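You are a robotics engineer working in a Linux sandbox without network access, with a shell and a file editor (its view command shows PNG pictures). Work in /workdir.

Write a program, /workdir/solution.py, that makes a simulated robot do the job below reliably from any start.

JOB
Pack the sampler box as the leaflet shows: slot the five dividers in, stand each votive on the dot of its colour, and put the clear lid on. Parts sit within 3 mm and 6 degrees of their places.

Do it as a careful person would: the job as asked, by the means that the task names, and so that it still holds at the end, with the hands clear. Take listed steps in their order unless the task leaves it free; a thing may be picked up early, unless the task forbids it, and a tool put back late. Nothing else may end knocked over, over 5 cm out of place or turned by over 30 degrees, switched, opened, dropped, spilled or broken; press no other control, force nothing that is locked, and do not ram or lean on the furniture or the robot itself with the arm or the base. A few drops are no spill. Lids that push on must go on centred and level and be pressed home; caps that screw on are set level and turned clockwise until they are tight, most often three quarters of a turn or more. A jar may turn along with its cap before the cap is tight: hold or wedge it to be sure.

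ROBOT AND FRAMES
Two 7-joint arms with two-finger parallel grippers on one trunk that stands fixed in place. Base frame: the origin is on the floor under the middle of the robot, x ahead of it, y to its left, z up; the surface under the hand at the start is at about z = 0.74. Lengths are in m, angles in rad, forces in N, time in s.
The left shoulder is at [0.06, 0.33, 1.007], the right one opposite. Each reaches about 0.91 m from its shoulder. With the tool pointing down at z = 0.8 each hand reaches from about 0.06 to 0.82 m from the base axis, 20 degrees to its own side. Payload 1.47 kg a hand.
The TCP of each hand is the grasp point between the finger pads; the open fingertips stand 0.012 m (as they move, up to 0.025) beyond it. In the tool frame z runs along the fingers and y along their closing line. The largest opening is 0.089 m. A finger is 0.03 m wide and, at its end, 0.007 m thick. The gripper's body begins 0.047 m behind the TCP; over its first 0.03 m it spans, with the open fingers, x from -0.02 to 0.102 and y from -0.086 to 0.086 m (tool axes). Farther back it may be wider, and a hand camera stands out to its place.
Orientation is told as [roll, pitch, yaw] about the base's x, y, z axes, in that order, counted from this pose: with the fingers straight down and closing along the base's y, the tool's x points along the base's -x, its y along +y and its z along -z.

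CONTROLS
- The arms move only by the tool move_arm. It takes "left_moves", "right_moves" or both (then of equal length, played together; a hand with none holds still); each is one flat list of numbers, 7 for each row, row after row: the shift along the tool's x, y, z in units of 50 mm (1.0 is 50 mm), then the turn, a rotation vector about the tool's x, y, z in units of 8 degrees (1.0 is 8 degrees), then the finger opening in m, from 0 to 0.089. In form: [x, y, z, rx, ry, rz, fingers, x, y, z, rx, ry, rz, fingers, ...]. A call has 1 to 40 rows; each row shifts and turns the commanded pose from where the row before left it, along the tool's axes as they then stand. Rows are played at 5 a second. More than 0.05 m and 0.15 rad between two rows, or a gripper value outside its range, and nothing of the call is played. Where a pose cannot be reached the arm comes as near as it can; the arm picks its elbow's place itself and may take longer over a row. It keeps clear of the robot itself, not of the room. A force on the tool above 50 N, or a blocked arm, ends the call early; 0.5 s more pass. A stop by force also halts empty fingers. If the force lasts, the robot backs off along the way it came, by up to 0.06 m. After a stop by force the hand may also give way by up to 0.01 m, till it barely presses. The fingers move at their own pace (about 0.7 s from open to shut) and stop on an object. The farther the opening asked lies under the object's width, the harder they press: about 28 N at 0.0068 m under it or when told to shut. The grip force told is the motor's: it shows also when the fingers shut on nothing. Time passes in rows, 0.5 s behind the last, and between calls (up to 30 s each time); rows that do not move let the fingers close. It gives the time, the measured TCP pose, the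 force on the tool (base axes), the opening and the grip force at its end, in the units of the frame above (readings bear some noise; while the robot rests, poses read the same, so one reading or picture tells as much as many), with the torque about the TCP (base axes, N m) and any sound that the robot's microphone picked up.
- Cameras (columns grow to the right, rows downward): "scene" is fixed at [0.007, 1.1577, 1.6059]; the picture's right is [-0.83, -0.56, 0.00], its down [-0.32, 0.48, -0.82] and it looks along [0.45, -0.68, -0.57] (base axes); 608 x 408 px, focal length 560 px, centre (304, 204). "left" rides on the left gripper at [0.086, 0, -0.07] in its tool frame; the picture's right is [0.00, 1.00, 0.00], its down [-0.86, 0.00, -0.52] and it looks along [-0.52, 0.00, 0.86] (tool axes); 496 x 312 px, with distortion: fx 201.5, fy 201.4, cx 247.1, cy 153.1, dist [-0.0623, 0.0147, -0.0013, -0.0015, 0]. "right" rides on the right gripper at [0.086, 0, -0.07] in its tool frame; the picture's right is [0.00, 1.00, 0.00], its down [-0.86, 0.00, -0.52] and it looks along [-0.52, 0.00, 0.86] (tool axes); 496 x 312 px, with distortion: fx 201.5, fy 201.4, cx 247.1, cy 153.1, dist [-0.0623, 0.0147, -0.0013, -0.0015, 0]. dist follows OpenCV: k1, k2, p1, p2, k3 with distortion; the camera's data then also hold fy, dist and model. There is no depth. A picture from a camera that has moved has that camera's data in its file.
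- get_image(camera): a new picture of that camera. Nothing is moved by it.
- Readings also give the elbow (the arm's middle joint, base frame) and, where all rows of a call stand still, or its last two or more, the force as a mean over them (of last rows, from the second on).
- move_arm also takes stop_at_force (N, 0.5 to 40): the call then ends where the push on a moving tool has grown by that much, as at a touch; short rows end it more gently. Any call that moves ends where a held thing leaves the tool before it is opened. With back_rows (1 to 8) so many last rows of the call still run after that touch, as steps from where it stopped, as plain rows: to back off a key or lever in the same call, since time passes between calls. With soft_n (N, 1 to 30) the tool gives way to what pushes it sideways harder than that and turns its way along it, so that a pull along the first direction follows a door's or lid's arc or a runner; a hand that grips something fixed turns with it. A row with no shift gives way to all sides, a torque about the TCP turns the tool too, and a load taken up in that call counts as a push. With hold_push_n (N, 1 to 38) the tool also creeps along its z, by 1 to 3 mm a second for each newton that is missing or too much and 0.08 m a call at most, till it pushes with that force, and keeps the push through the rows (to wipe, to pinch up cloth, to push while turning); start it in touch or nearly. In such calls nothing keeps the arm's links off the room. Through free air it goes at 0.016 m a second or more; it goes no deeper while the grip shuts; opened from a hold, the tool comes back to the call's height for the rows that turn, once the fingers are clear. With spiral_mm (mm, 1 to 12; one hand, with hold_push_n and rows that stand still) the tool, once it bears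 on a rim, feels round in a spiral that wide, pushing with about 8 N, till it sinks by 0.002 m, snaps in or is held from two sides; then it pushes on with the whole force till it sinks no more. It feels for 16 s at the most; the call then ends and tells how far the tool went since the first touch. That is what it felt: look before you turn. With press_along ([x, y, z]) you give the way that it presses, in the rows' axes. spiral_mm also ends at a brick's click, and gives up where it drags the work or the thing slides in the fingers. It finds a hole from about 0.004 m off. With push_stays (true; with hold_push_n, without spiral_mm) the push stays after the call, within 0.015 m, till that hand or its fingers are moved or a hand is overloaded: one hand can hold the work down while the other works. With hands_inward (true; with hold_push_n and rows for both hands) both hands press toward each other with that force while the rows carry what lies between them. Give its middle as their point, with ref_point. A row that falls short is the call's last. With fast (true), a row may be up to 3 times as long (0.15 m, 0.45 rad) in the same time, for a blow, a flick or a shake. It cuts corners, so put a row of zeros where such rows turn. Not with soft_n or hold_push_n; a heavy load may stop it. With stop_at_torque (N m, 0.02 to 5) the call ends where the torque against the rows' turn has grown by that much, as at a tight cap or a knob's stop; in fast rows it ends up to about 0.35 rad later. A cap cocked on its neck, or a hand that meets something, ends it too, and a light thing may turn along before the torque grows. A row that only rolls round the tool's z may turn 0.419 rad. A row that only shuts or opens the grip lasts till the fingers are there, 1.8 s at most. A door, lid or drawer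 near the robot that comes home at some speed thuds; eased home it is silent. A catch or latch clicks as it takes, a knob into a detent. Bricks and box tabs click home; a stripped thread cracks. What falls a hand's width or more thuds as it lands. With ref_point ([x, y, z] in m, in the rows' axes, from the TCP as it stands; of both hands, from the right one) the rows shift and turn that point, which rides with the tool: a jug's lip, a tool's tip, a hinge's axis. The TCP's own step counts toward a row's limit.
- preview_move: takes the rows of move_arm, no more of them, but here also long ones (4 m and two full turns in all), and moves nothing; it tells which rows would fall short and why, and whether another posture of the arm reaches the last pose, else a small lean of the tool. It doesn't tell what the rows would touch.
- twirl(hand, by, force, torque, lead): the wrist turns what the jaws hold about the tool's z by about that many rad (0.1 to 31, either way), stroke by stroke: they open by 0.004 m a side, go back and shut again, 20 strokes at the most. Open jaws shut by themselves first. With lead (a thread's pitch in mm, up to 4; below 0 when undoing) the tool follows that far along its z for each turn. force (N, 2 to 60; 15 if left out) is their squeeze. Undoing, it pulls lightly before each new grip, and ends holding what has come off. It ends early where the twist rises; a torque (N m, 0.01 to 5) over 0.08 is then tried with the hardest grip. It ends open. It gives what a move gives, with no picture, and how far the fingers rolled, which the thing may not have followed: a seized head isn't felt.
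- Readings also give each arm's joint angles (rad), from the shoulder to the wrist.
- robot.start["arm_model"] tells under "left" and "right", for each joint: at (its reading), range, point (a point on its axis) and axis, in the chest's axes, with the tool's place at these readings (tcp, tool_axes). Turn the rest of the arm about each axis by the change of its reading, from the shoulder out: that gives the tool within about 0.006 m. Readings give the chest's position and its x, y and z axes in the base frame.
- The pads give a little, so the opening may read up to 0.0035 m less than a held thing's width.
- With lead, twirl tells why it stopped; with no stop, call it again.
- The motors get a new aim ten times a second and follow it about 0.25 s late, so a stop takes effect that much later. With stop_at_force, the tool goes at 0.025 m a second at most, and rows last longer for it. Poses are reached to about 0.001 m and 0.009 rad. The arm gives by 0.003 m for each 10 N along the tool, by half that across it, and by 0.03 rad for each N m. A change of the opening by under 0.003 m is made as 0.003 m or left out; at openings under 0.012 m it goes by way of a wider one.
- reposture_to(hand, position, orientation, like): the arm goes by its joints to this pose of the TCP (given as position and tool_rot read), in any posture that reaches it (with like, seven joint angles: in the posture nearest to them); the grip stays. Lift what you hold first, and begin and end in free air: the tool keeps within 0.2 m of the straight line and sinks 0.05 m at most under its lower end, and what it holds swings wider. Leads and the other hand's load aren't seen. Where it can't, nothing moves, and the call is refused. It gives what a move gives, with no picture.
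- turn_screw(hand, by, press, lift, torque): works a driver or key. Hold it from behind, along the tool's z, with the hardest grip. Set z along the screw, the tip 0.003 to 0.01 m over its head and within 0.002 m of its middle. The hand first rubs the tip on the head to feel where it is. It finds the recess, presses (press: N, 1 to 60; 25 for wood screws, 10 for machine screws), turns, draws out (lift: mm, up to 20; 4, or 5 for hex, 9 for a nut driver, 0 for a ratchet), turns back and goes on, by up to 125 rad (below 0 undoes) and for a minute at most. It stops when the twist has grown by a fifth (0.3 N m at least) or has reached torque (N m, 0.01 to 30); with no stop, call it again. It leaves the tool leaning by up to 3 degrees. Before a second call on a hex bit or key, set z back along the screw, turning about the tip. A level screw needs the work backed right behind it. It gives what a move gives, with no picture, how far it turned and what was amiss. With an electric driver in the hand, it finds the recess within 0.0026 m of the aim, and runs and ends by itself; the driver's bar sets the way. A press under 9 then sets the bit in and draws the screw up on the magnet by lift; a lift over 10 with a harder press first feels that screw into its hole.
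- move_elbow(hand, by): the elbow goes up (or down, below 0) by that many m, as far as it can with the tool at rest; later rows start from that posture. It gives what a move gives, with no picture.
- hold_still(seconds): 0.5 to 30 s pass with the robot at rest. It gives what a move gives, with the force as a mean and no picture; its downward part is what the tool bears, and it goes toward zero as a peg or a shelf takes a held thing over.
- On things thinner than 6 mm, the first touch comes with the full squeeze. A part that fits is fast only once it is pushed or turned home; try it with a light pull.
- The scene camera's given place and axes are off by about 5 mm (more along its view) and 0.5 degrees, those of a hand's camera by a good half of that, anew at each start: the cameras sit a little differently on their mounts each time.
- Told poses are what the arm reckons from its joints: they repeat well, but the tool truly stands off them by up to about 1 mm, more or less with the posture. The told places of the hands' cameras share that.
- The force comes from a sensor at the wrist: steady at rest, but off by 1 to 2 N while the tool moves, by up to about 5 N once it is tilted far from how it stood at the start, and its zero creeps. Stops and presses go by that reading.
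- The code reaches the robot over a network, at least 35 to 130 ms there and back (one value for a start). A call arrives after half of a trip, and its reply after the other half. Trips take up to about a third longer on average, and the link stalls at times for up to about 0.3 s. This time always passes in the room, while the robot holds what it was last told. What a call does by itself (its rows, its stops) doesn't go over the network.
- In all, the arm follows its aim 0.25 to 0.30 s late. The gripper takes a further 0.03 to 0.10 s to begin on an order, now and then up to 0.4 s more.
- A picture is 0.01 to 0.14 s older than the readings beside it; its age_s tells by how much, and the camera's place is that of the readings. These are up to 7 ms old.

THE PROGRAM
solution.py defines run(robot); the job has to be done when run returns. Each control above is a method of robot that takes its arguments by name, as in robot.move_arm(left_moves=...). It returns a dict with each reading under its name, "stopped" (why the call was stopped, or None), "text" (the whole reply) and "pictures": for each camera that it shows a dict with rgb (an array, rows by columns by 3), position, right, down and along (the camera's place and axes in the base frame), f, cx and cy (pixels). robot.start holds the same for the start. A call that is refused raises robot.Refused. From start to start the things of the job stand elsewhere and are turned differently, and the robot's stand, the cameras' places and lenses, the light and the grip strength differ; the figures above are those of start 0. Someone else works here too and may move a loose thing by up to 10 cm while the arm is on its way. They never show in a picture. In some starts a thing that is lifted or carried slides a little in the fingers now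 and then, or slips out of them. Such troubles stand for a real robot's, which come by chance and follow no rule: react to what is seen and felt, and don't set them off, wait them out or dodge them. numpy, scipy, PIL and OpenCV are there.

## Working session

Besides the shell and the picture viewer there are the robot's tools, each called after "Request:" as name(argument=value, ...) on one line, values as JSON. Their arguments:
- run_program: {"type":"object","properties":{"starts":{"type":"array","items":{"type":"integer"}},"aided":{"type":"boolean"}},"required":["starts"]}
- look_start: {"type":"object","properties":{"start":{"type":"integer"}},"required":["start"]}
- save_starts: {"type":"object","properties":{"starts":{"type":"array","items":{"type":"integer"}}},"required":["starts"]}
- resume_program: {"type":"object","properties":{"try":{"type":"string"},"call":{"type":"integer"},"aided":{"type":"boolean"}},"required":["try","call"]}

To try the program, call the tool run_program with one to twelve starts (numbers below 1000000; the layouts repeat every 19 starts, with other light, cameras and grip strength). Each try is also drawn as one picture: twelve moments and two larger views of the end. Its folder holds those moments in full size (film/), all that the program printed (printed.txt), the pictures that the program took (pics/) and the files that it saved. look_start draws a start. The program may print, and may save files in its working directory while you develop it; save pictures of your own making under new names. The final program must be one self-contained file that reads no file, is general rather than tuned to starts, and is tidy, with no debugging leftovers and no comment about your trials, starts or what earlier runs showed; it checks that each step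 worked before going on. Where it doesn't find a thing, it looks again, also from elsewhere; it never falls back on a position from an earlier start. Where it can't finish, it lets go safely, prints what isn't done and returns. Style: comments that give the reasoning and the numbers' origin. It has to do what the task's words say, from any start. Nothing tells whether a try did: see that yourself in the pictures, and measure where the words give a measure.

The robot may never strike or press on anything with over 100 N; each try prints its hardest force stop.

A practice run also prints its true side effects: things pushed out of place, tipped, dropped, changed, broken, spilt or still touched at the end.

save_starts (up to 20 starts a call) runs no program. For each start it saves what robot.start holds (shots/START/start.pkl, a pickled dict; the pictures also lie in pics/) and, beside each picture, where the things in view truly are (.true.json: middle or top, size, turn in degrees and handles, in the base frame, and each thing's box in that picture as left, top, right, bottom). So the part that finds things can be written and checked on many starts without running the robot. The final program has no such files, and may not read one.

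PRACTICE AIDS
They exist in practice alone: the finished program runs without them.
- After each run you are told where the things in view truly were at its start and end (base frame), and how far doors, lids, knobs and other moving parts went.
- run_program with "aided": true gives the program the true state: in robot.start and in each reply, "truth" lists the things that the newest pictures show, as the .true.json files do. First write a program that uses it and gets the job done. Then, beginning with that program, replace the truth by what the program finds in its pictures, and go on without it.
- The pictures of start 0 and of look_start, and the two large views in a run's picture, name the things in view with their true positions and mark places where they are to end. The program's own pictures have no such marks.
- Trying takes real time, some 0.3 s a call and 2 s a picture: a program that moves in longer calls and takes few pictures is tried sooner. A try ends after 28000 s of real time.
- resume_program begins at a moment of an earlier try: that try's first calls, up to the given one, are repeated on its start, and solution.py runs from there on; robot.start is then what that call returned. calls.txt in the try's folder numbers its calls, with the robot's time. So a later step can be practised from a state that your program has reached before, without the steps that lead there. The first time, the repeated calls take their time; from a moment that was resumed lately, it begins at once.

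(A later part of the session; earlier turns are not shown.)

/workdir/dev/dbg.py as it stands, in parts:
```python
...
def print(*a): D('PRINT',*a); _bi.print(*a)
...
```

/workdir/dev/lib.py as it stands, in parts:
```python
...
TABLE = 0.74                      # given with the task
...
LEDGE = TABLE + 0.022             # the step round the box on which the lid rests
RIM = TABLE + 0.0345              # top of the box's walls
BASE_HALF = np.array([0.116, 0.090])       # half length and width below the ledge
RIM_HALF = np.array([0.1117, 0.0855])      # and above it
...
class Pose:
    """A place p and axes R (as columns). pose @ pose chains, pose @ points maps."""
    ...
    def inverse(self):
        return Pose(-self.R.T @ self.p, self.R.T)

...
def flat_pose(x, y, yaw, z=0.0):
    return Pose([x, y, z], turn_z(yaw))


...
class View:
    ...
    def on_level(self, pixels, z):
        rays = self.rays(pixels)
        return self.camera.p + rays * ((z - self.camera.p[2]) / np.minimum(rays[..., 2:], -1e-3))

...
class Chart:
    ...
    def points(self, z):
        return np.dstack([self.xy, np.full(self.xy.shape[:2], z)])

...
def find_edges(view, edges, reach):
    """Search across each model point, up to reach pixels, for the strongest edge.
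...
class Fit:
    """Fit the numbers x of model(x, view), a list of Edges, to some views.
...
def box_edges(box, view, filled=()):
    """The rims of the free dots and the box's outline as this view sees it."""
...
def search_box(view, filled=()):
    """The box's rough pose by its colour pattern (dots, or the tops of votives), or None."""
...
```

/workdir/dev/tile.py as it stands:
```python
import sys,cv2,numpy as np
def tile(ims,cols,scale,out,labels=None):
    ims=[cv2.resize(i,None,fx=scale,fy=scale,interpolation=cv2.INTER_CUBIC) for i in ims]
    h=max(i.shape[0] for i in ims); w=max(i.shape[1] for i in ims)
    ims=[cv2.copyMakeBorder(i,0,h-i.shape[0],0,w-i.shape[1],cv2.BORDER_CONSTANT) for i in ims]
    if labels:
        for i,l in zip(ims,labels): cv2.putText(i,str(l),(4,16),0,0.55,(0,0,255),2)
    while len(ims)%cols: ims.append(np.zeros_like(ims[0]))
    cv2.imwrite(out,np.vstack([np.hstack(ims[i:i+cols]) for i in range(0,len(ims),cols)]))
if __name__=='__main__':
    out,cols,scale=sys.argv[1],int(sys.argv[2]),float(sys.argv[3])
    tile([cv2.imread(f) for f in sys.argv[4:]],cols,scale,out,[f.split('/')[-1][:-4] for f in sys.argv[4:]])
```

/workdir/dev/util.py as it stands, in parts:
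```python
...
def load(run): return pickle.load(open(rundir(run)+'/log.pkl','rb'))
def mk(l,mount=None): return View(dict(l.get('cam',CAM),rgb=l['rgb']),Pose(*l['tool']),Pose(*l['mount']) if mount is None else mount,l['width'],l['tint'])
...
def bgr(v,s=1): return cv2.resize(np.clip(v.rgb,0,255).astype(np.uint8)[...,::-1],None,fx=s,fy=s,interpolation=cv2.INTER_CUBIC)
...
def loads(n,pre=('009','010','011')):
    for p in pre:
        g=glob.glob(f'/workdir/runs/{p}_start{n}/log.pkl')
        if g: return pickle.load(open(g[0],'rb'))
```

```bash
cd /workdir; cut -c1-230 runs/012*/dbg.txt | sed 's/doubt.*//'
```

```text
time_s: 2.7
left_position: [0.3304, 0.4504, 1.0196]
left_tool_rot: [0.002, 0.003, 2.763]
left_force: [0.0, 0.0, 0.0]
left_wrist_torque: [0.0, 0.0, 0.0]
left_grip_width: 0.0888
left_grip_force: 0.0
left_joint angles: [-0.4, -0.635, -0.016, 2.45, -0.007, 1.325, -0.791]
left_elbow: [-0.061, 0.28, 1.2739]
right_position: [0.4625, 0.0134, 1.0342]
right_tool_rot: [0.0, 0.0, 0.0]
right_force: [-0.1, -0.2, -0.1]
right_wrist_torque: [0.04, -0.02, 0.0]
right_grip_width: 0.0888
right_grip_force: 0.0
right_joint angles: [0.562, 0.175, 0.161, 1.637, -0.028, 1.332, -2.416]
right_elbow: [0.1419, -0.2689, 1.287]
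chest position: [-0.0002, 0.0, 1.007]
chest axes: [[1.0, 0.0, 0.0], [0.0, 1.0, 0.0], [0.0, 0.0, 1.0]]
time_s: 4.5
left_position: [0.3303, 0.4502, 1.0198]
left_tool_rot: [0.0, 0.003, 2.76]
left_force: [0.0, -0.1, 0.2]
left_wrist_torque: [0.02, 0.0, 0.0]
left_grip_width: 0.0888
left_grip_force: 0.1
left_joint angles: [-0.398, -0.637, -0.017, 2.452, -0.009, 1.325, -0.792]
left_elbow: [-0.0619, 0.28, 1.274]
right_position: [0.5386, -0.0116, 1.0128]
right_tool_rot: [0.098, 0.003, -1.05]
right_force: [0.0, 0.3, 0.0]
right_wrist_torque: [-0.04, 0.01, -0.01]
right_grip_width: 0.0888
right_grip_force: 0.1
right_joint angles: [0.55, 0.257, 0.044, 1.611, -0.016, 1.178, -1.492]
right_elbow: [0.165, -0.263, 1.2767]
chest position: [-0.0002, 0.0, 1.007]
chest axes: [[1.0, 0.0, 0.0], [0.0, 1.0, 0.0], [0.0, 0.0, 1.0]]
  [pic 0 right run/run/<module> t=4 cpu=1]
(574.0 94.0 0.0 | 0.00 0.00 96.00)
  mv r n=7 t=6.7 p=[577.9, 92.1, 901.3] miss=[-0.3, -0.0, 0.3] [-0.1, 0.1, -0.0] F=[0.1, -0.1, -0.3] w=0.0888/0 el=[0.26, -0.19, 1.18] q=[0.6, 0.8, 0.2, 1.1, -0.1, 1.3, -2.0]  
  [pic 1 right run/run/<module> t=7 cpu=1]
  mv r n=19 t=11.2 p=[431.1, -8.5, 875.5] miss=[0.1, 0.1, -0.7] [0.3, 0.2, -0.1] F=[0.1, 0.2, 0.2] w=0.0888/0 el=[0.15, -0.24, 1.28] q=[0.8, 0.3, -0.1, 2.8, 0.0, -0.9, -0.7]  
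  [pic 2 right run/run/<module> t=11 cpu=1]
  mv r n=20 t=15.9 p=[561.1, 93.9, 875.3] miss=[0.8, 0.2, -0.3] [0.1, 0.1, 0.1] F=[-0.1, -0.3, 0.0] w=0.0888/0 el=[0.21, -0.14, 1.18] q=[1.0, 0.8, -0.4, 1.2, 0.3, 1.2, 0.6]  
  [pic 3 right run/run/<module> t=16 cpu=1]
  mv r n=13 t=19.1 p=[536.7, 68.9, 894.9] miss=[-0.5, 0.2, 0.2] [-0.1, -0.0, 0.1] F=[0.1, -0.3, 0.1] w=0.0888/0 el=[0.14, -0.17, 1.25] q=[1.3, 0.5, -0.7, 1.8, 0.5, 0.7, 1.6]  
  [pic 4 right run/run/<module> t=19 cpu=1]
mount [ 1.57 -1.26 -2.21 -6.61 -0.71  9.7 ] (574.6 95.0 0.0 | 0.00 0.00 96.11) sup 0.94 n 1450 
  mv r n=10 t=22.2 p=[602.0, -195.2, 977.9] miss=[0.2, 0.1, -0.3] [-0.1, 0.0, -0.1] F=[0.3, -0.2, 0.0] w=0.0888/0 el=[0.18, -0.23, 1.26] q=[1.0, 0.4, -0.9, 1.6, 0.3, 1.3, 1.3]  
  [pic 5 right run/run/<module> t=22 cpu=2]
0.214 (588.5 -172.1 776.0 | 0.00 -0.00 89.65) sup 1.00 n 128 
0.162 (526.6 -171.4 776.0 | 0.00 0.00 89.77) sup 1.00 n 88 
0.162 (557.6 -171.0 776.0 | 0.00 0.00 89.67) sup 1.00 n 88 
0.214 (619.5 -172.4 776.0 | 0.00 0.00 89.66) sup 0.98 n 126 
0.162 (495.8 -171.0 776.0 | 0.00 -0.00 89.61) sup 1.00 n 88 
  mv r n=7 t=25.1 p=[619.2, -192.4, 844.1] miss=[-0.0, 0.2, -0.4] [0.2, 0.3, 0.3] F=[0.2, 0.0, -0.2] w=0.0072/0 el=[0.22, -0.19, 1.22] q=[0.9, 0.7, -0.8, 1.7, 0.6, 1.0, 1.5]  
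  [pic 6 right run/run/<module> t=25 cpu=3]
rack (619.1 -172.6 776.0 | 0.00 0.00 89.49) sup 0.93 n 82 
  mv r n=3 t=26.4 p=[618.5, -171.9, 828.2] miss=[-0.7, 0.7, 0.4] [-0.2, -0.1, 0.1] F=[0.3, -0.1, 0.1] w=0.0072/0 el=[0.22, -0.18, 1.21] q=[0.9, 0.7, -0.8, 1.7, 0.6, 1.0, 1.5]  
  mv r n=10 t=29.0 p=[618.9, -172.5, 784.1] miss=[-0.1, 0.3, -0.5] [-0.1, -0.1, 0.1] F=[-0.2, -0.2, 0.8] w=0.0072/0 el=[0.23, -0.17, 1.19] q=[0.9, 0.8, -0.7, 1.7, 0.6, 0.9, 1.5]  
False
  mv r n=2 t=30.2 p=[619.0, -172.4, 783.7] miss=[-0.2, 0.1, 0.1] [-0.1, -0.0, -0.2] F=[0.5, 0.0, 0.3] w=0.0032/26 el=[0.23, -0.17, 1.19] q=[0.9, 0.8, -0.7, 1.7, 0.6, 0.9, 1.5]  
w 0.0032
  [pic 7 right run/run/<module> t=30 cpu=3]
held (1.2 0.1 7.3 | -180.00 0.12 0.33) sup 1.00 n 38 
  mv r n=8 t=32.5 p=[619.0, -172.3, 839.2] miss=[-0.2, 0.1, -0.5] [-0.1, -0.0, 0.1] F=[0.0, -0.3, -0.4] w=0.0029/25 el=[0.22, -0.18, 1.21] q=[0.9, 0.7, -0.8, 1.7, 0.6, 1.0, 1.5]  
  mv r n=31 t=39.2 p=[599.8, 97.6, 817.8] miss=[-0.1, -0.7, -0.1] [-0.1, -0.2, -0.0] F=[0.6, 0.1, 0.0] w=0.0029/25 el=[0.26, -0.15, 1.13] q=[0.8, 1.0, -0.1, 1.0, 0.1, 1.2, -1.1]  
  [pic 8 right run/run/<module> t=39 cpu=3]
box (574.2 95.6 0.0 | 0.00 0.00 96.08) sup 0.98 n 225 
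held (1.2 0.1 7.4 | -180.00 0.07 0.45) sup 1.00 n 38 
rel (1.1 0.3 36.5 | -0.05 0.11 -0.43)
  mv r n=2 t=40.3 p=[600.1, 96.4, 814.3] miss=[-0.7, -0.1, 0.1] [-0.0, -0.1, -0.1] F=[0.1, -0.4, -0.3] w=0.0029/25 el=[0.26, -0.15, 1.13] q=[0.8, 1.0, -0.1, 1.1, 0.1, 1.1, -1.1]  
  [pic 9 right run/run/<module> t=40 cpu=3]
box (574.5 95.4 0.0 | 0.00 0.00 96.08) sup 0.98 n 224 
held (1.2 0.1 7.4 | -180.00 0.08 0.49) sup 1.00 n 38 
rel (-0.2 0.3 32.6 | -0.02 0.11 0.02)
  mv r n=2 t=41.5 p=[600.1, 96.7, 814.6] miss=[-0.2, -0.3, -0.2] [-0.1, -0.1, -0.0] F=[-0.2, 0.1, -0.2] w=0.0029/24 el=[0.26, -0.15, 1.13] q=[0.8, 1.0, -0.1, 1.1, 0.1, 1.1, -1.1]  
  [pic 10 right run/run/<module> t=42 cpu=3]
box (574.4 95.3 0.0 | 0.00 0.00 96.11) sup 1.00 n 229 
held (1.2 0.1 7.4 | -180.00 0.07 0.48) sup 1.00 n 38 
rel (-0.0 0.2 32.8 | -0.05 0.11 -0.00)
  mv r n=14 t=45.1 p=[600.4, 97.3, 783.0] miss=[0.4, 0.1, -4.6] [-0.1, 0.1, 0.0] F=[0.1, -0.2, 0.5] w=0.0029/25 el=[0.27, -0.15, 1.12] q=[0.7, 1.0, -0.1, 1.1, 0.1, 1.1, -1.1] stopped in row 14 (right hand): the force on the tool c
touch True rel (0.4 -0.1 1.6 | -0.11 -0.07 -0.01)
time_s: 45.1
left_position: [0.3301, 0.4501, 1.02]
left_tool_rot: [0.0, 0.003, 2.76]
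left_force: [-0.2, 0.1, -0.1]
left_wrist_torque: [-0.01, -0.03, 0.0]
left_grip_width: 0.0888
left_grip_force: 0.1
left_joint angles: [-0.398, -0.637, -0.017, 2.452, -0.009, 1.326, -0.792]
left_elbow: [-0.062, 0.2803, 1.274]
right_position: [0.6004, 0.0973, 0.783]
right_tool_rot: [0.002, 0.0, -1.456]
right_force: [0.1, -0.2, 0.5]
right_wrist_torque: [0.09, 0.03, 0.0]
right_grip_width: 0.0029
right_grip_force: 24.8
right_joint angles: [0.745, 0.998, -0.136, 1.066, 0.129, 1.084, -1.073]
right_elbow: [0.2659, -0.1491, 1.1218]
right joints allow a turn about the tool's z of: [4.363, -2.269]
chest position: [-0.0002, 0.0, 1.007]
chest axes: [[1.0, 0.0, 0.0], [0.0, 1.0, 0.0], [0.0, 0.0, 1.0]]
stopped in row 14 (right hand): the force on the tool changed by as much as was asked; the commanded pose now lies on the row's line, as far along as the tool got
  [pic 11 right run/run/<module> t=45 cpu=3]
  mv r n=2 t=46.3 p=[600.4, 97.3, 783.0] miss=[0.0, 0.0, 0.0] [0.0, 0.0, 0.0] F=[-0.2, -0.3, -0.2] w=0.0161/0 el=[0.27, -0.15, 1.12] q=[0.7, 1.0, -0.1, 1.1, 0.1, 1.1, -1.1]  
  mv r n=4 t=47.7 p=[600.1, 97.2, 853.4] miss=[-0.1, -0.3, -0.4] [-0.0, 0.0, -0.0] F=[-0.3, 0.0, 0.0] w=0.0161/0 el=[0.26, -0.16, 1.14] q=[0.7, 0.9, -0.1, 1.0, 0.1, 1.2, -1.1]  
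  [pic 12 right run/run/<module> t=48 cpu=3]
box (574.4 95.1 0.0 | 0.00 0.00 96.10) sup 1.00 n 251 
seat (0.7 -0.4 1.0 | 0.00 -0.06 -0.00) sup 1.00 n 122 
  mv r n=30 t=54.5 p=[588.6, -192.5, 842.6] miss=[0.3, -0.2, 1.1] [-0.2, -0.1, -0.0] F=[-0.2, 0.1, -0.1] w=0.0079/0 el=[0.2, -0.2, 1.24] q=[1.0, 0.6, -0.8, 1.9, 0.5, 0.9, 1.5]  
  [pic 13 right run/run/<module> t=54 cpu=3]
rack (587.9 -173.0 775.9 | 0.00 -0.00 89.46) sup 0.91 n 96 
  mv r n=3 t=55.7 p=[588.1, -173.1, 827.9] miss=[0.1, -0.2, 0.7] [-0.2, -0.1, -0.2] F=[0.0, 0.0, 0.2] w=0.0079/0 el=[0.2, -0.19, 1.23] q=[1.0, 0.6, -0.8, 1.9, 0.5, 0.9, 1.5]  
  mv r n=10 t=58.3 p=[587.8, -173.1, 783.3] miss=[0.1, 0.1, 0.3] [0.1, -0.0, -0.0] F=[0.1, 0.0, 0.0] w=0.0079/0 el=[0.21, -0.18, 1.21] q=[0.9, 0.7, -0.7, 1.9, 0.6, 0.8, 1.5]  
False
  mv r n=2 t=59.4 p=[587.8, -173.1, 783.2] miss=[0.1, 0.1, 0.3] [0.1, -0.0, -0.0] F=[0.0, 0.0, 0.0] w=0.0032/25 el=[0.21, -0.18, 1.21] q=[0.9, 0.7, -0.7, 1.9, 0.6, 0.8, 1.5]  
w 0.0032
  [pic 14 right run/run/<module> t=59 cpu=3]
held (0.4 0.2 7.2 | -180.00 0.14 0.28) sup 1.00 n 38 
  mv r n=8 t=61.7 p=[587.9, -173.6, 839.2] miss=[0.6, -0.1, -0.8] [0.1, 0.0, 0.1] F=[0.1, -0.4, 0.0] w=0.0029/26 el=[0.19, -0.19, 1.24] q=[1.0, 0.6, -0.8, 1.9, 0.5, 0.9, 1.5]  
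  mv r n=31 t=68.5 p=[549.2, 92.3, 817.3] miss=[-0.1, 0.7, 0.4] [-0.2, -0.0, 0.1] F=[0.5, 0.0, -0.1] w=0.0029/25 el=[0.23, -0.16, 1.18] q=[0.8, 0.8, -0.1, 1.4, 0.1, 1.0, -1.0]  
  [pic 15 right run/run/<module> t=68 cpu=3]
box (574.5 94.7 0.0 | 0.00 0.00 96.18) sup 0.86 n 196 
held (0.2 0.1 7.3 | -180.00 0.06 0.53) sup 0.95 n 36 
rel (0.9 -0.7 36.0 | -0.14 0.01 -0.79)
  mv r n=2 t=69.6 p=[548.7, 93.4, 813.9] miss=[0.5, 0.3, 0.4] [-0.2, 0.1, 0.0] F=[0.1, 0.4, -0.3] w=0.0029/25 el=[0.23, -0.16, 1.18] q=[0.8, 0.8, -0.1, 1.4, 0.1, 1.0, -1.0]  
  [pic 16 right run/run/<module> t=70 cpu=4]
box (574.6 94.9 0.0 | 0.00 0.00 96.14) sup 0.86 n 194 
held (0.2 0.1 7.4 | -180.00 0.08 0.53) sup 0.89 n 34 
rel (1.8 -0.3 32.5 | -0.16 -0.02 0.01)
  mv r n=2 t=71.0 p=[548.8, 93.4, 814.1] miss=[0.3, 0.3, 0.3] [-0.2, 0.1, -0.0] F=[0.0, 0.1, 0.1] w=0.0029/25 el=[0.23, -0.16, 1.18] q=[0.8, 0.8, -0.1, 1.4, 0.1, 1.0, -1.0]  
  [pic 17 right run/run/<module> t=71 cpu=4]
box (574.6 94.9 0.0 | 0.00 0.00 96.15) sup 0.85 n 191 
held (0.2 0.1 7.3 | -180.00 0.08 0.55) sup 0.89 n 34 
rel (1.8 -0.3 32.8 | -0.17 -0.02 -0.03)
  mv r n=13 t=74.3 p=[548.7, 92.9, 782.3] miss=[-0.2, 0.1, -4.0] [-0.2, 0.1, 0.0] F=[0.5, -0.3, 0.4] w=0.0029/25 el=[0.24, -0.15, 1.17] q=[0.8, 0.8, -0.1, 1.4, 0.1, 0.9, -1.0] stopped in row 13 (right hand): the force on the tool 
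touch True rel (1.0 -0.1 1.0 | -0.17 -0.08 -0.01)
time_s: 74.3
left_position: [0.3301, 0.4501, 1.02]
left_tool_rot: [0.0, 0.003, 2.76]
left_force: [0.0, -0.1, 0.1]
left_wrist_torque: [0.01, 0.0, 0.0]
left_grip_width: 0.0888
left_grip_force: 0.0
left_joint angles: [-0.398, -0.637, -0.017, 2.452, -0.009, 1.326, -0.791]
left_elbow: [-0.062, 0.2803, 1.274]
right_position: [0.5487, 0.0929, 0.7823]
right_tool_rot: [0.003, 0.0, -1.454]
right_force: [0.5, -0.3, 0.4]
right_wrist_torque: [0.02, 0.08, -0.03]
right_grip_width: 0.0029
right_grip_force: 25.2
right_joint angles: [0.803, 0.815, -0.122, 1.398, 0.108, 0.934, -1.033]
right_elbow: [0.2381, -0.1549, 1.1699]
right joints allow a turn about the tool's z of: [4.538, -2.443]
chest position: [-0.0002, 0.0, 1.007]
chest axes: [[1.0, 0.0, 0.0], [0.0, 1.0, 0.0], [0.0, 0.0, 1.0]]
stopped in row 13 (right hand): the force on the tool changed by as much as was asked; the commanded pose now lies on the row's line, as far along as the tool got
  [pic 18 right run/run/<module> t=74 cpu=4]
  mv r n=2 t=75.6 p=[548.6, 92.9, 782.3] miss=[0.0, -0.1, -0.0] [0.0, 0.0, 0.0] F=[-0.1, -0.1, -0.3] w=0.0161/0 el=[0.24, -0.15, 1.17] q=[0.8, 0.8, -0.1, 1.4, 0.1, 0.9, -1.0]  
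  mv r n=4 t=76.9 p=[548.9, 92.7, 851.9] miss=[-0.2, 0.2, 0.4] [0.0, 0.0, 0.0] F=[0.2, -0.1, -0.1] w=0.0161/0 el=[0.23, -0.17, 1.19] q=[0.8, 0.7, -0.1, 1.4, 0.1, 1.1, -1.0]  
  [pic 19 right run/run/<module> t=77 cpu=4]
box (574.7 94.9 0.0 | 0.00 0.00 96.16) sup 0.98 n 244 
seat (1.0 -0.2 1.0 | 0.00 0.01 0.03) sup 1.00 n 124 
  mv r n=13 t=80.3 p=[557.9, -151.3, 844.1] miss=[-0.3, 0.2, -0.4] [-0.1, -0.2, -0.4] F=[0.4, 0.1, 0.0] w=0.0079/0 el=[0.19, -0.26, 1.26] q=[0.6, 0.4, -0.2, 2.0, 0.1, 0.8, -1.3]  
  [pic 20 right run/run/<module> t=80 cpu=4]
rack (556.6 -171.5 776.0 | 0.00 -0.00 89.41) sup 1.00 n 77 
  mv r n=3 t=81.5 p=[556.6, -170.9, 828.4] miss=[0.6, -0.1, 0.2] [-0.1, -0.1, -0.1] F=[0.1, 0.1, 0.0] w=0.0079/0 el=[0.2, -0.26, 1.26] q=[0.5, 0.4, -0.2, 2.0, 0.1, 0.8, -1.3]  
  mv r n=10 t=84.1 p=[556.5, -170.8, 783.5] miss=[0.7, -0.2, 0.1] [-0.1, -0.2, -0.1] F=[0.1, -0.2, -0.2] w=0.0079/0 el=[0.22, -0.26, 1.25] q=[0.5, 0.4, -0.2, 2.0, 0.1, 0.7, -1.3]  
False
  mv r n=2 t=85.3 p=[556.6, -170.7, 783.6] miss=[0.6, -0.0, 0.0] [-0.1, -0.1, -0.1] F=[-0.1, -0.2, 0.1] w=0.0029/25 el=[0.22, -0.26, 1.25] q=[0.5, 0.4, -0.2, 2.0, 0.1, 0.7, -1.3]  
w 0.0029
  [pic 21 right run/run/<module> t=85 cpu=4]
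held (-1.1 0.2 7.4 | -180.00 0.07 0.41) sup 0.89 n 25 
  mv r n=8 t=87.5 p=[556.9, -170.9, 839.0] miss=[0.2, 0.3, -0.4] [-0.1, -0.1, -0.1] F=[-0.1, 0.4, -0.5] w=0.0029/25 el=[0.19, -0.27, 1.27] q=[0.5, 0.3, -0.2, 2.0, 0.1, 0.8, -1.3]  
  mv r n=18 t=91.7 p=[580.2, 43.3, 817.8] miss=[-0.0, -0.1, -0.1] [0.0, 0.0, 0.2] F=[0.1, -0.2, -0.4] w=0.0029/25 el=[0.23, -0.16, 1.18] q=[0.9, 0.8, -0.4, 1.4, 0.3, 1.0, 0.4]  
  [pic 22 right run/run/<module> t=92 cpu=4]
box (575.1 95.1 0.0 | 0.00 0.00 96.13) sup 0.76 n 211 
held (1.2 0.3 7.5 | -180.00 0.07 0.28) sup 1.00 n 29 
rel (0.9 -0.1 36.3 | -0.09 -0.02 -0.48)
  mv r n=2 t=92.8 p=[579.9, 44.4, 814.5] miss=[0.5, 0.2, -0.0] [-0.1, 0.1, 0.4] F=[0.2, -0.2, -0.3] w=0.0029/25 el=[0.23, -0.16, 1.18] q=[0.9, 0.8, -0.4, 1.4, 0.3, 1.0, 0.4]  
  [pic 23 right run/run/<module> t=93 cpu=4]
box (575.1 95.0 0.0 | 0.00 0.00 96.12) sup 0.75 n 207 
held (1.2 0.2 7.4 | -180.00 0.08 0.37) sup 1.00 n 30 
rel (0.7 1.1 33.0 | -0.09 -0.05 -0.56)
  mv r n=2 t=94.0 p=[579.9, 44.3, 814.5] miss=[0.6, 0.1, -0.1] [-0.1, 0.1, -0.0] F=[0.3, -0.1, -0.1] w=0.0029/24 el=[0.23, -0.16, 1.18] q=[0.9, 0.8, -0.4, 1.4, 0.3, 1.0, 0.4]  
  [pic 24 right run/run/<module> t=94 cpu=4]
box (575.2 95.1 0.0 | 0.00 0.00 96.16) sup 0.74 n 203 
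held (1.3 0.2 7.4 | -180.00 0.08 0.37) sup 1.00 n 30 
rel (0.6 1.1 33.1 | -0.11 -0.05 -0.09)
  mv r n=14 t=95.6 p=[579.4, 43.9, 810.5] miss=[-0.1, 0.6, -32.1] [-0.1, -0.3, 0.0] F=[0.2, -0.4, 0.8] w=0.0029/25 el=[0.23, -0.16, 1.18] q=[0.9, 0.8, -0.3, 1.4, 0.3, 1.0, 0.3] stopped in row 4 (right hand): the force on the tool 
touch True rel (-0.1 0.4 29.1 | -0.12 0.32 -0.01)
time_s: 95.6
left_position: [0.3301, 0.4501, 1.02]
left_tool_rot: [0.0, 0.003, 2.76]
left_force: [-0.1, -0.3, 0.0]
left_wrist_torque: [0.03, -0.03, 0.0]
left_grip_width: 0.0888
left_grip_force: 0.0
left_joint angles: [-0.398, -0.637, -0.017, 2.452, -0.009, 1.326, -0.791]
left_elbow: [-0.062, 0.2803, 1.274]
right_position: [0.5794, 0.0439, 0.8105]
right_tool_rot: [0.002, -0.007, -3.028]
right_force: [0.2, -0.4, 0.8]
right_wrist_torque: [0.02, 0.09, 0.02]
right_grip_width: 0.0029
right_grip_force: 24.9
right_joint angles: [0.874, 0.785, -0.349, 1.405, 0.293, 1.011, 0.347]
right_elbow: [0.229, -0.156, 1.179]
right joints allow a turn about the tool's z of: [2.967, -3.84]
chest position: [-0.0002, 0.0, 1.007]
chest axes: [[1.0, 0.0, 0.0], [0.0, 1.0, 0.0], [0.0, 0.0, 1.0]]
stopped in row 4 (right hand): the force on the tool changed by as much as was asked; the commanded pose now lies on the row's line, as far along as the tool got
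  [pic 25 right run/run/<module> t=96 cpu=5]
  mv r n=2 t=96.8 p=[579.6, 43.9, 810.4] miss=[0.2, 0.0, 0.1] [0.2, 0.2, 0.0] F=[0.0, -0.3, -0.2] w=0.0161/0 el=[0.23, -0.16, 1.18] q=[0.9, 0.8, -0.3, 1.4, 0.3, 1.0, 0.3]  
  mv r n=4 t=98.2 p=[579.8, 43.7, 880.9] miss=[0.3, 0.2, -0.4] [0.2, 0.1, -0.0] F=[0.3, -0.3, -0.1] w=0.0161/0 el=[0.22, -0.17, 1.2] q=[0.9, 0.7, -0.4, 1.3, 0.3, 1.2, 0.4]  
  [pic 26 right run/run/<module> t=98 cpu=5]
box (574.7 95.3 0.0 | 0.00 0.00 96.14) sup 0.78 n 247 
seat (0.0 -0.4 2.4 | -0.00 0.03 -0.41) sup 0.94 n 83 
  mv r n=15 t=101.9 p=[526.7, -151.1, 843.3] miss=[0.3, 0.0, 0.4] [0.1, -0.1, -0.2] F=[0.3, -0.2, -0.1] w=0.0079/0 el=[0.17, -0.27, 1.28] q=[0.6, 0.3, -0.2, 2.1, 0.1, 0.8, -1.3]  
  [pic 27 right run/run/<module> t=102 cpu=5]
rack (525.7 -171.7 776.0 | 0.00 -0.00 89.45) sup 0.95 n 84 
  mv r n=3 t=103.2 p=[525.4, -172.1, 828.2] miss=[-0.4, -0.2, 0.4] [-0.2, 0.2, 0.0] F=[0.3, -0.2, 0.0] w=0.0079/0 el=[0.17, -0.28, 1.28] q=[0.5, 0.3, -0.2, 2.1, 0.1, 0.7, -1.3]  
  mv r n=10 t=105.7 p=[525.6, -171.8, 783.0] miss=[-0.1, -0.1, 0.6] [-0.2, 0.2, 0.0] F=[-0.1, -0.1, 0.0] w=0.0079/0 el=[0.2, -0.26, 1.26] q=[0.6, 0.4, -0.2, 2.2, 0.2, 0.6, -1.3]  
False
  mv r n=2 t=106.9 p=[525.6, -171.7, 783.1] miss=[0.0, -0.0, 0.4] [-0.2, 0.2, -0.1] F=[-0.1, 0.1, 0.0] w=0.0029/26 el=[0.2, -0.26, 1.26] q=[0.6, 0.4, -0.2, 2.2, 0.2, 0.6, -1.3]  
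w 0.0029
  [pic 28 right run/run/<module> t=107 cpu=5]
held (-0.1 0.1 7.6 | -180.00 0.02 0.36) sup 0.96 n 27 
  mv r n=8 t=109.2 p=[525.6, -171.5, 838.8] miss=[0.2, -0.0, -0.5] [0.2, -0.2, 0.1] F=[0.4, -0.2, -0.4] w=0.0029/25 el=[0.17, -0.27, 1.28] q=[0.6, 0.3, -0.3, 2.1, 0.1, 0.8, -1.3]  
  mv r n=18 t=113.5 p=[574.8, 95.7, 817.8] miss=[0.1, -0.3, -0.1] [0.0, 0.0, 0.1] F=[-0.2, -0.2, -0.4] w=0.0029/25 el=[0.23, -0.14, 1.16] q=[0.9, 0.9, -0.3, 1.2, 0.3, 1.1, 0.5]  
  [pic 29 right run/run/<module> t=114 cpu=5]
box (574.6 94.9 0.0 | 0.00 0.00 95.87) sup 0.61 n 173 
held (1.8 0.2 7.4 | -180.00 0.07 0.38) sup 1.00 n 30 
rel (2.0 0.5 36.3 | -0.08 -0.13 -0.33)
  mv r n=2 t=114.7 p=[573.6, 93.6, 815.0] miss=[0.6, -0.1, -0.6] [-0.1, 0.1, -0.2] F=[-0.3, 0.2, -0.1] w=0.0029/25 el=[0.23, -0.14, 1.16] q=[0.9, 0.9, -0.3, 1.2, 0.3, 1.1, 0.4]  
  [pic 30 right run/run/<module> t=115 cpu=5]
box (574.7 95.0 0.0 | 0.00 0.00 96.16) sup 0.59 n 167 
held (-0.5 0.1 7.5 | -180.00 0.07 0.41) sup 0.93 n 26 
rel (-1.6 -1.1 33.3 | -0.12 -0.08 -0.20)
  mv r n=2 t=115.8 p=[575.7, 93.6, 814.1] miss=[0.4, 0.1, 0.4] [-0.1, 0.1, 0.2] F=[0.1, -0.1, -0.3] w=0.0029/25 el=[0.24, -0.14, 1.16] q=[0.9, 0.9, -0.3, 1.2, 0.3, 1.1, 0.4]  
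  [pic 31 right run/run/<module> t=116 cpu=5]
box (574.6 95.2 0.0 | 0.00 0.00 96.18) sup 0.60 n 170 
held (1.7 0.1 7.4 | -180.00 0.08 0.41) sup 1.00 n 30 
rel (2.7 -1.4 32.7 | -0.11 -0.10 -0.20)
  mv r n=14 t=119.4 p=[573.6, 93.5, 782.6] miss=[0.5, 0.2, -4.2] [-0.1, 0.1, 0.2] F=[0.3, -0.3, 0.5] w=0.0029/25 el=[0.24, -0.14, 1.15] q=[0.9, 0.9, -0.3, 1.3, 0.3, 1.0, 0.4] stopped in row 14 (right hand): the force on the tool c
touch True rel (0.5 -1.8 1.2 | -0.11 -0.08 -0.20)
time_s: 119.4
left_position: [0.3301, 0.4502, 1.02]
left_tool_rot: [0.0, 0.003, 2.76]
left_force: [0.1, -0.2, 0.1]
left_wrist_torque: [0.03, 0.0, 0.01]
left_grip_width: 0.0888
left_grip_force: 0.0
left_joint angles: [-0.396, -0.637, -0.017, 2.452, -0.009, 1.326, -0.791]
left_elbow: [-0.062, 0.2803, 1.274]
right_position: [0.5736, 0.0935, 0.7826]
right_tool_rot: [0.002, 0.0, -3.03]
right_force: [0.3, -0.3, 0.5]
right_wrist_torque: [0.03, -0.03, 0.0]
right_grip_width: 0.0029
right_grip_force: 25.1
right_joint angles: [0.88, 0.911, -0.291, 1.253, 0.269, 1.016, 0.443]
right_elbow: [0.2389, -0.137, 1.1471]
right joints allow a turn about the tool's z of: [2.793, -3.84]
chest position: [-0.0002, 0.0, 1.007]
chest axes: [[1.0, 0.0, 0.0], [0.0, 1.0, 0.0], [0.0, 0.0, 1.0]]
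stopped in row 14 (right hand): the force on the tool changed by as much as was asked; the commanded pose now lies on the row's line, as far along as the tool got
  [pic 32 right run/run/<module> t=119 cpu=5]
  mv r n=2 t=120.7 p=[573.5, 93.5, 782.5] miss=[-0.1, -0.0, 0.1] [0.0, 0.0, 0.0] F=[0.1, -0.1, -0.2] w=0.0161/0 el=[0.24, -0.14, 1.15] q=[0.9, 0.9, -0.3, 1.3, 0.3, 1.0, 0.4]  
  mv r n=4 t=122.1 p=[573.5, 92.8, 852.9] miss=[-0.1, 0.7, -0.3] [-0.0, 0.0, -0.0] F=[-0.1, -0.2, 0.0] w=0.0161/0 el=[0.23, -0.15, 1.17] q=[0.9, 0.8, -0.3, 1.2, 0.2, 1.2, 0.5]  
  [pic 33 right run/run/<module> t=122 cpu=5]
box (573.4 93.8 0.0 | 0.00 0.00 96.03) sup 0.64 n 190 
seat (0.3 -0.2 1.4 | -0.00 0.74 -0.07) sup 1.00 n 88 
  mv r n=17 t=126.2 p=[496.5, -151.6, 843.5] miss=[-0.6, 0.6, 0.2] [0.1, 0.3, -0.5] F=[0.4, -0.2, 0.0] w=0.0079/0 el=[0.15, -0.28, 1.29] q=[0.6, 0.2, -0.2, 2.2, 0.1, 0.8, -1.2]  
  [pic 34 right run/run/<module> t=126 cpu=5]
rack (494.3 -171.4 776.0 | 0.00 -0.00 89.46) sup 1.00 n 67 
  mv r n=3 t=127.5 p=[494.7, -171.7, 828.0] miss=[-0.3, 0.4, 0.7] [0.1, 0.2, -0.1] F=[-0.1, -0.3, -0.1] w=0.0079/0 el=[0.16, -0.28, 1.29] q=[0.5, 0.2, -0.2, 2.2, 0.1, 0.7, -1.3]  
  mv r n=10 t=130.0 p=[495.3, -171.3, 783.5] miss=[0.1, 1.0, 0.2] [0.1, 0.2, -0.1] F=[0.2, -0.2, -0.1] w=0.0079/0 el=[0.18, -0.27, 1.27] q=[0.6, 0.3, -0.2, 2.3, 0.1, 0.6, -1.3]  
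False
  mv r n=2 t=131.2 p=[495.0, -171.2, 783.4] miss=[0.2, 0.4, 0.2] [0.1, 0.1, -0.2] F=[-1.0, -0.3, 0.1] w=0.0029/25 el=[0.18, -0.27, 1.27] q=[0.6, 0.3, -0.2, 2.3, 0.1, 0.6, -1.3]  
w 0.0029
  [pic 35 right run/run/<module> t=131 cpu=5]
held (-0.0 0.2 7.5 | -180.00 0.04 0.38) sup 0.89 n 25 
  mv r n=8 t=133.4 p=[495.1, -171.8, 839.3] miss=[-0.5, 0.4, -0.8] [-0.0, 0.1, -0.1] F=[0.0, -0.2, -0.4] w=0.0029/25 el=[0.15, -0.29, 1.29] q=[0.6, 0.2, -0.2, 2.2, 0.1, 0.7, -1.3]  
  mv r n=18 t=137.6 p=[567.6, 145.7, 816.7] miss=[-0.3, -0.3, 1.0] [0.0, 0.1, -0.1] F=[-0.2, 0.2, -0.2] w=0.0029/25 el=[0.24, -0.13, 1.12] q=[0.9, 1.0, -0.3, 1.0, 0.2, 1.2, 0.6]  
  [pic 36 right run/run/<module> t=138 cpu=5]
box (573.1 93.8 0.0 | 0.00 0.00 95.98) sup 0.46 n 128 
held (0.0 0.1 7.5 | -180.00 0.07 0.43) sup 0.93 n 26 
rel (0.1 0.3 35.5 | -0.08 -0.11 -0.39)
  mv r n=2 t=138.7 p=[567.9, 145.3, 813.7] miss=[0.2, 0.3, 0.8] [-0.0, 0.1, 0.1] F=[0.0, 0.1, 0.0] w=0.0029/25 el=[0.25, -0.13, 1.12] q=[0.9, 1.0, -0.3, 1.0, 0.2, 1.2, 0.5]  
  [pic 37 right run/run/<module> t=139 cpu=6]
box (573.1 93.7 0.0 | 0.00 0.00 96.00) sup 0.53 n 146 
held (1.5 0.2 7.4 | -180.00 0.08 0.41) sup 1.00 n 30 
rel (1.8 0.1 32.2 | -0.08 -0.11 0.61)
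  mv r n=2 t=139.9 p=[566.0, 145.5, 814.9] miss=[-0.1, -0.1, -0.5] [-0.0, 0.1, 0.1] F=[-0.1, 0.1, -0.2] w=0.0029/25 el=[0.24, -0.13, 1.12] q=[0.9, 1.0, -0.3, 1.0, 0.2, 1.2, 0.5]  
  [pic 38 right run/run/<module> t=140 cpu=6]
box (573.2 93.5 0.0 | 0.00 0.00 95.98) sup 0.53 n 148 
held (0.1 0.2 7.5 | -180.00 0.07 0.41) sup 0.96 n 27 
rel (-1.4 0.6 33.2 | -0.10 -0.11 0.63)
  mv r n=14 t=141.7 p=[566.1, 145.7, 809.5] miss=[-1.5, -0.5, -31.0] [-0.0, -0.2, 0.1] F=[0.1, -0.3, 0.4] w=0.0029/26 el=[0.24, -0.13, 1.12] q=[0.9, 1.0, -0.2, 1.0, 0.2, 1.2, 0.5] stopped in row 5 (right hand): the force on the to
touch True rel (-1.5 0.5 28.0 | -0.00 0.22 0.80)
time_s: 141.7
left_position: [0.3301, 0.4501, 1.02]
left_tool_rot: [0.0, 0.003, 2.76]
left_force: [-0.2, 0.0, -0.1]
left_wrist_torque: [-0.01, -0.02, 0.01]
left_grip_width: 0.0888
left_grip_force: 0.1
left_joint angles: [-0.396, -0.637, -0.017, 2.452, -0.009, 1.326, -0.791]
left_elbow: [-0.062, 0.2803, 1.274]
right_position: [0.5661, 0.1457, 0.8095]
right_tool_rot: [0.0, -0.005, -3.016]
right_force: [0.1, -0.3, 0.4]
right_wrist_torque: [0.06, 0.04, -0.01]
right_grip_width: 0.0029
right_grip_force: 25.5
right_joint angles: [0.88, 1.012, -0.246, 0.977, 0.23, 1.18, 0.532]
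right_elbow: [0.245, -0.1259, 1.119]
right joints allow a turn about the tool's z of: [2.618, -3.84]
chest position: [-0.0002, 0.0, 1.007]
chest axes: [[1.0, 0.0, 0.0], [0.0, 1.0, 0.0], [0.0, 0.0, 1.0]]
stopped in row 5 (right hand): the force on the tool changed by as much as was asked; the commanded pose now lies on the row's line, as far along as the tool got
  [pic 39 right run/run/<module> t=142 cpu=6]
  mv r n=2 t=142.9 p=[566.1, 145.7, 809.5] miss=[0.0, 0.0, 0.0] [0.0, -0.1, 0.0] F=[0.0, -0.4, 0.2] w=0.0161/0 el=[0.24, -0.13, 1.12] q=[0.9, 1.0, -0.2, 1.0, 0.2, 1.2, 0.5]  
  mv r n=4 t=144.3 p=[566.4, 145.7, 880.1] miss=[0.3, 0.0, -0.6] [0.1, 0.0, -0.0] F=[0.2, -0.2, 0.1] w=0.0161/0 el=[0.24, -0.13, 1.13] q=[0.9, 1.0, -0.2, 0.9, 0.2, 1.3, 0.5]  
  [pic 40 right run/run/<module> t=144 cpu=6]
box (572.9 93.3 0.0 | 0.00 0.00 96.05) sup 0.57 n 181 
seat (0.1 0.0 2.2 | 0.00 0.39 0.12) sup 0.97 n 85 
  mv r n=14 t=147.8 p=[573.2, 80.2, 881.8] miss=[0.0, 0.3, -0.2] [-0.3, -0.2, -0.1] F=[0.4, -0.2, 0.1] w=0.0888/0 el=[0.25, -0.19, 1.19] q=[0.7, 0.7, 0.0, 1.2, -0.0, 1.2, -1.0]  
  [pic 41 right run/run/<module> t=148 cpu=6]
cpu 5.523143267
```

```bash
cd /workdir/dev; python3 -c "
from util import *
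L=load('012')
ims=[bgr(mk(L[i]),2) for i in (15,30,38,41)]
tile(ims,2,1,'/workdir/v/a.png',[15,30,38,41])
"
```

```text
(no output)
```

View /workdir/v/a.png

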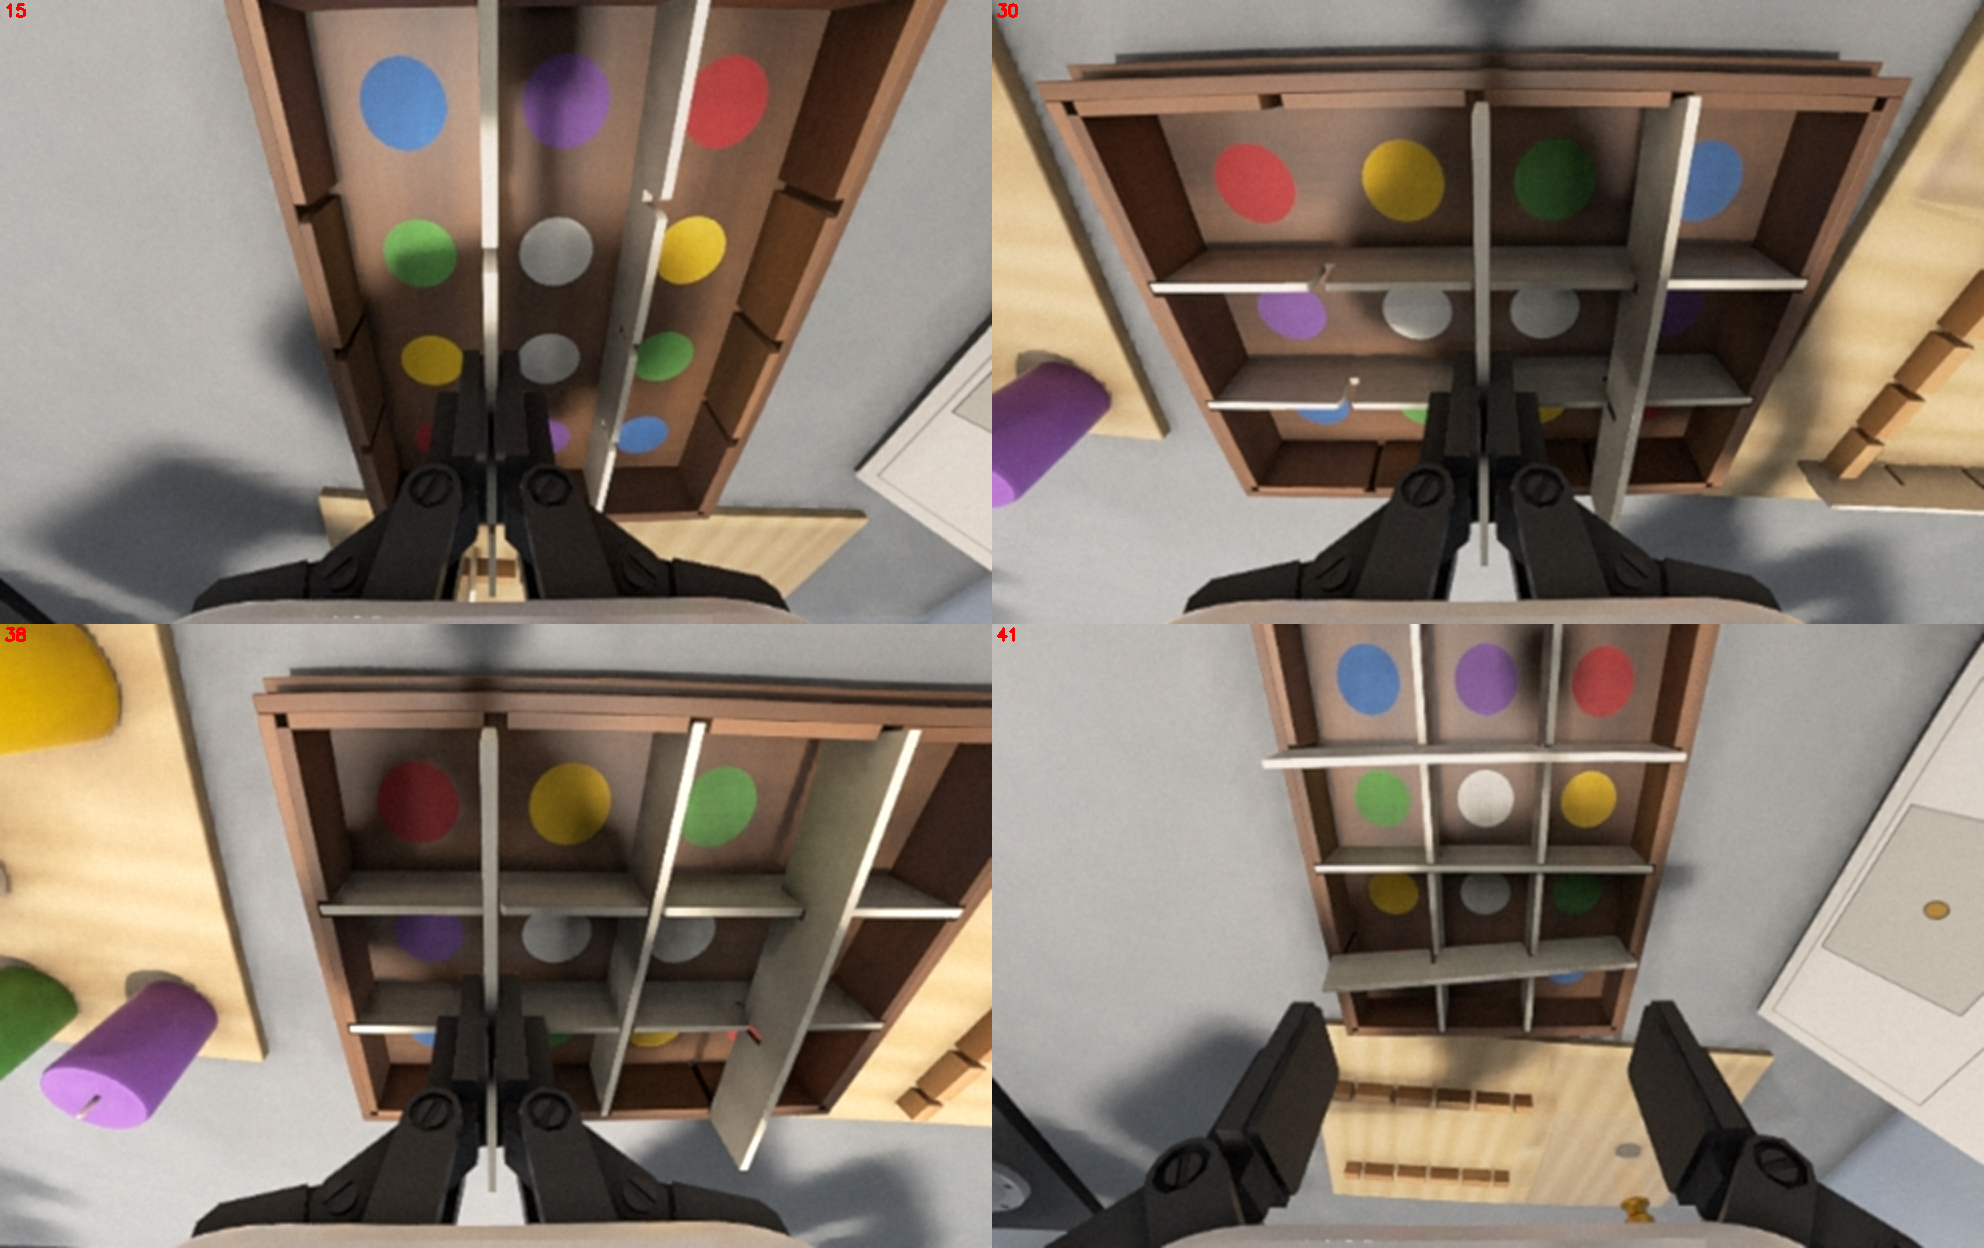

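```bash
cd /workdir/dev; cat > m3.py <<'E'
from util import *
import lib
rows=[]
for n in (0,1,2,3,4,5,6,7,8,10,11,13,14,15,16,17,18):
    L=loads(n); mount=Pose(*L[11]['mount']); views=[mk(l,mount) for l in L[7:11]]
    box=search_box(views[0]) or search_box(views[1])
    fit=Fit(views,lambda x,v:box_edges(flat_pose(*x),v)[:12],[*box.p[:2],box.yaw],[.01,.01,.1]); box=flat_pose(*fit.x)
    for v in views:
        eye=box.inverse()@v.camera.p
        for (axis,sign),e in zip(itertools.product((0,1),(-1,1)),box_edges(box,v)[12:]):
            f,nm,iv,g=find_edges(v,e,3)
            if g.sum()<10: continue
            q=box.inverse()@v.on_level(f[g],0.762); d=np.median(q[:,axis]*sign)
            rows.append((axis,(d-eye[axis]*sign)/(eye[2]-0.762),d,e.points[0,2]))
R=np.array(rows)
for ax in (0,1):
    r=R[R[:,0]==ax]; r=r[np.argsort(r[:,1])]
    for c in np.array_split(r,12): print(ax,'slope %.2f  d %.2f sd %.2f  model %.2f z'%(c[:,1].mean(),c[:,2].mean()*1e3,c[:,2].std()*1e3,np.mean([max(RIM_HALF[ax]+(RIM-.762)*s,BASE_HALF[ax]+(LEDGE-.762)*s,BASE_HALF[ax]+(TABLE-.762)*s) for s in c[:,1]])*1e3),set(c[:,3]))
E
python3 m3.py; python3 -c "
from util import *
L=load('012')
ims=[cv2.resize(bgr(mk(L[i]))[y:y+50,220:270],None,fx=8,fy=8,interpolation=cv2.INTER_NEAREST) for i,y in ((22,25),(29,25),(38,25),(28,25),(8,100),(15,100),(7,100),(9,255))]
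tile(ims,4,1,'/workdir/v/a.png')
"
```

```text
0 slope 0.16  d 115.52 sd 0.22  model 116.00 z {np.float64(0.7619999999999999), np.float64(0.7619999999999997)}
0 slope 0.30  d 115.61 sd 0.23  model 116.00 z {np.float64(0.7619999999999999), np.float64(0.7619999999999998), np.float64(0.7619999999999997)}
0 slope 0.38  d 116.54 sd 0.28  model 116.42 z {np.float64(0.7619999999999999), np.float64(0.7619999999999997), np.float64(0.7744999999999999), np.float64(0.7744999999999997)}
0 slope 0.45  d 117.37 sd 0.24  model 117.36 z {np.float64(0.7744999999999999), np.float64(0.7744999999999996), np.float64(0.7744999999999997)}
0 slope 0.55  d 118.47 sd 0.31  model 118.58 z {np.float64(0.7744999999999996), np.float64(0.7744999999999999), np.float64(0.7744999999999997)}
0 slope 0.64  d 119.47 sd 0.26  model 119.64 z {np.float64(0.7744999999999997), np.float64(0.7744999999999999), np.float64(0.7744999999999996)}
0 slope 0.69  d 120.07 sd 0.28  model 120.32 z {np.float64(0.7744999999999999), np.float64(0.7744999999999996), np.float64(0.7744999999999997)}
0 slope 0.82  d 121.78 sd 0.71  model 121.89 z {np.float64(0.7744999999999999), np.float64(0.7744999999999996), np.float64(0.7744999999999997)}
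0 slope 0.91  d 123.02 sd 1.33  model 123.03 z {np.float64(0.7744999999999999), np.float64(0.7744999999999996)}
0 slope 0.96  d 123.29 sd 0.32  model 123.70 z {np.float64(0.7744999999999999), np.float64(0.7744999999999996)}
0 slope 1.00  d 123.75 sd 0.25  model 124.21 z {np.float64(0.7744999999999999), np.float64(0.7744999999999997), np.float64(0.7744999999999996)}
0 slope 1.08  d 124.64 sd 0.64  model 125.23 z {np.float64(0.7744999999999999), np.float64(0.7744999999999997)}
1 slope 0.02  d 90.11 sd 0.45  model 90.00 z {np.float64(0.7399999999999998), np.float64(0.7619999999999999), np.float64(0.7619999999999998)}
1 slope 0.08  d 89.92 sd 0.32  model 90.00 z {np.float64(0.7619999999999999), np.float64(0.7619999999999998), np.float64(0.7619999999999997)}
1 slope 0.15  d 89.43 sd 0.21  model 90.00 z {np.float64(0.7619999999999997), np.float64(0.7619999999999998), np.float64(0.7619999999999999)}
1 slope 0.25  d 89.30 sd 0.19  model 90.00 z {np.float64(0.7619999999999999), np.float64(0.7619999999999997), np.float64(0.7619999999999998)}
1 slope 0.34  d 90.04 sd 0.42  model 90.06 z {np.float64(0.7619999999999997), np.float64(0.7619999999999999), np.float64(0.7619999999999998), np.float64(0.7744999999999996), np.float64(0.7744999999999999)}
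1 slope 0.44  d 91.17 sd 0.38  model 91.02 z {np.float64(0.7744999999999999), np.float64(0.7744999999999996), np.float64(0.7744999999999997)}
1 slope 0.52  d 91.97 sd 0.31  model 91.95 z {np.float64(0.7744999999999997), np.float64(0.7744999999999996), np.float64(0.7744999999999999)}
1 slope 0.59  d 92.88 sd 0.25  model 92.83 z {np.float64(0.7744999999999999), np.float64(0.7744999999999996)}
1 slope 0.71  d 94.36 sd 0.53  model 94.43 z {np.float64(0.7744999999999996), np.float64(0.7744999999999997), np.float64(0.7744999999999999)}
1 slope 0.79  d 95.16 sd 0.24  model 95.34 z {np.float64(0.7744999999999999), np.float64(0.7744999999999997), np.float64(0.7744999999999996)}
1 slope 0.84  d 95.72 sd 0.20  model 95.97 z {np.float64(0.7744999999999996), np.float64(0.7744999999999997), np.float64(0.7744999999999999)}
1 slope 0.91  d 96.53 sd 0.56  model 96.84 z {np.float64(0.7744999999999999), np.float64(0.7744999999999996)}
```

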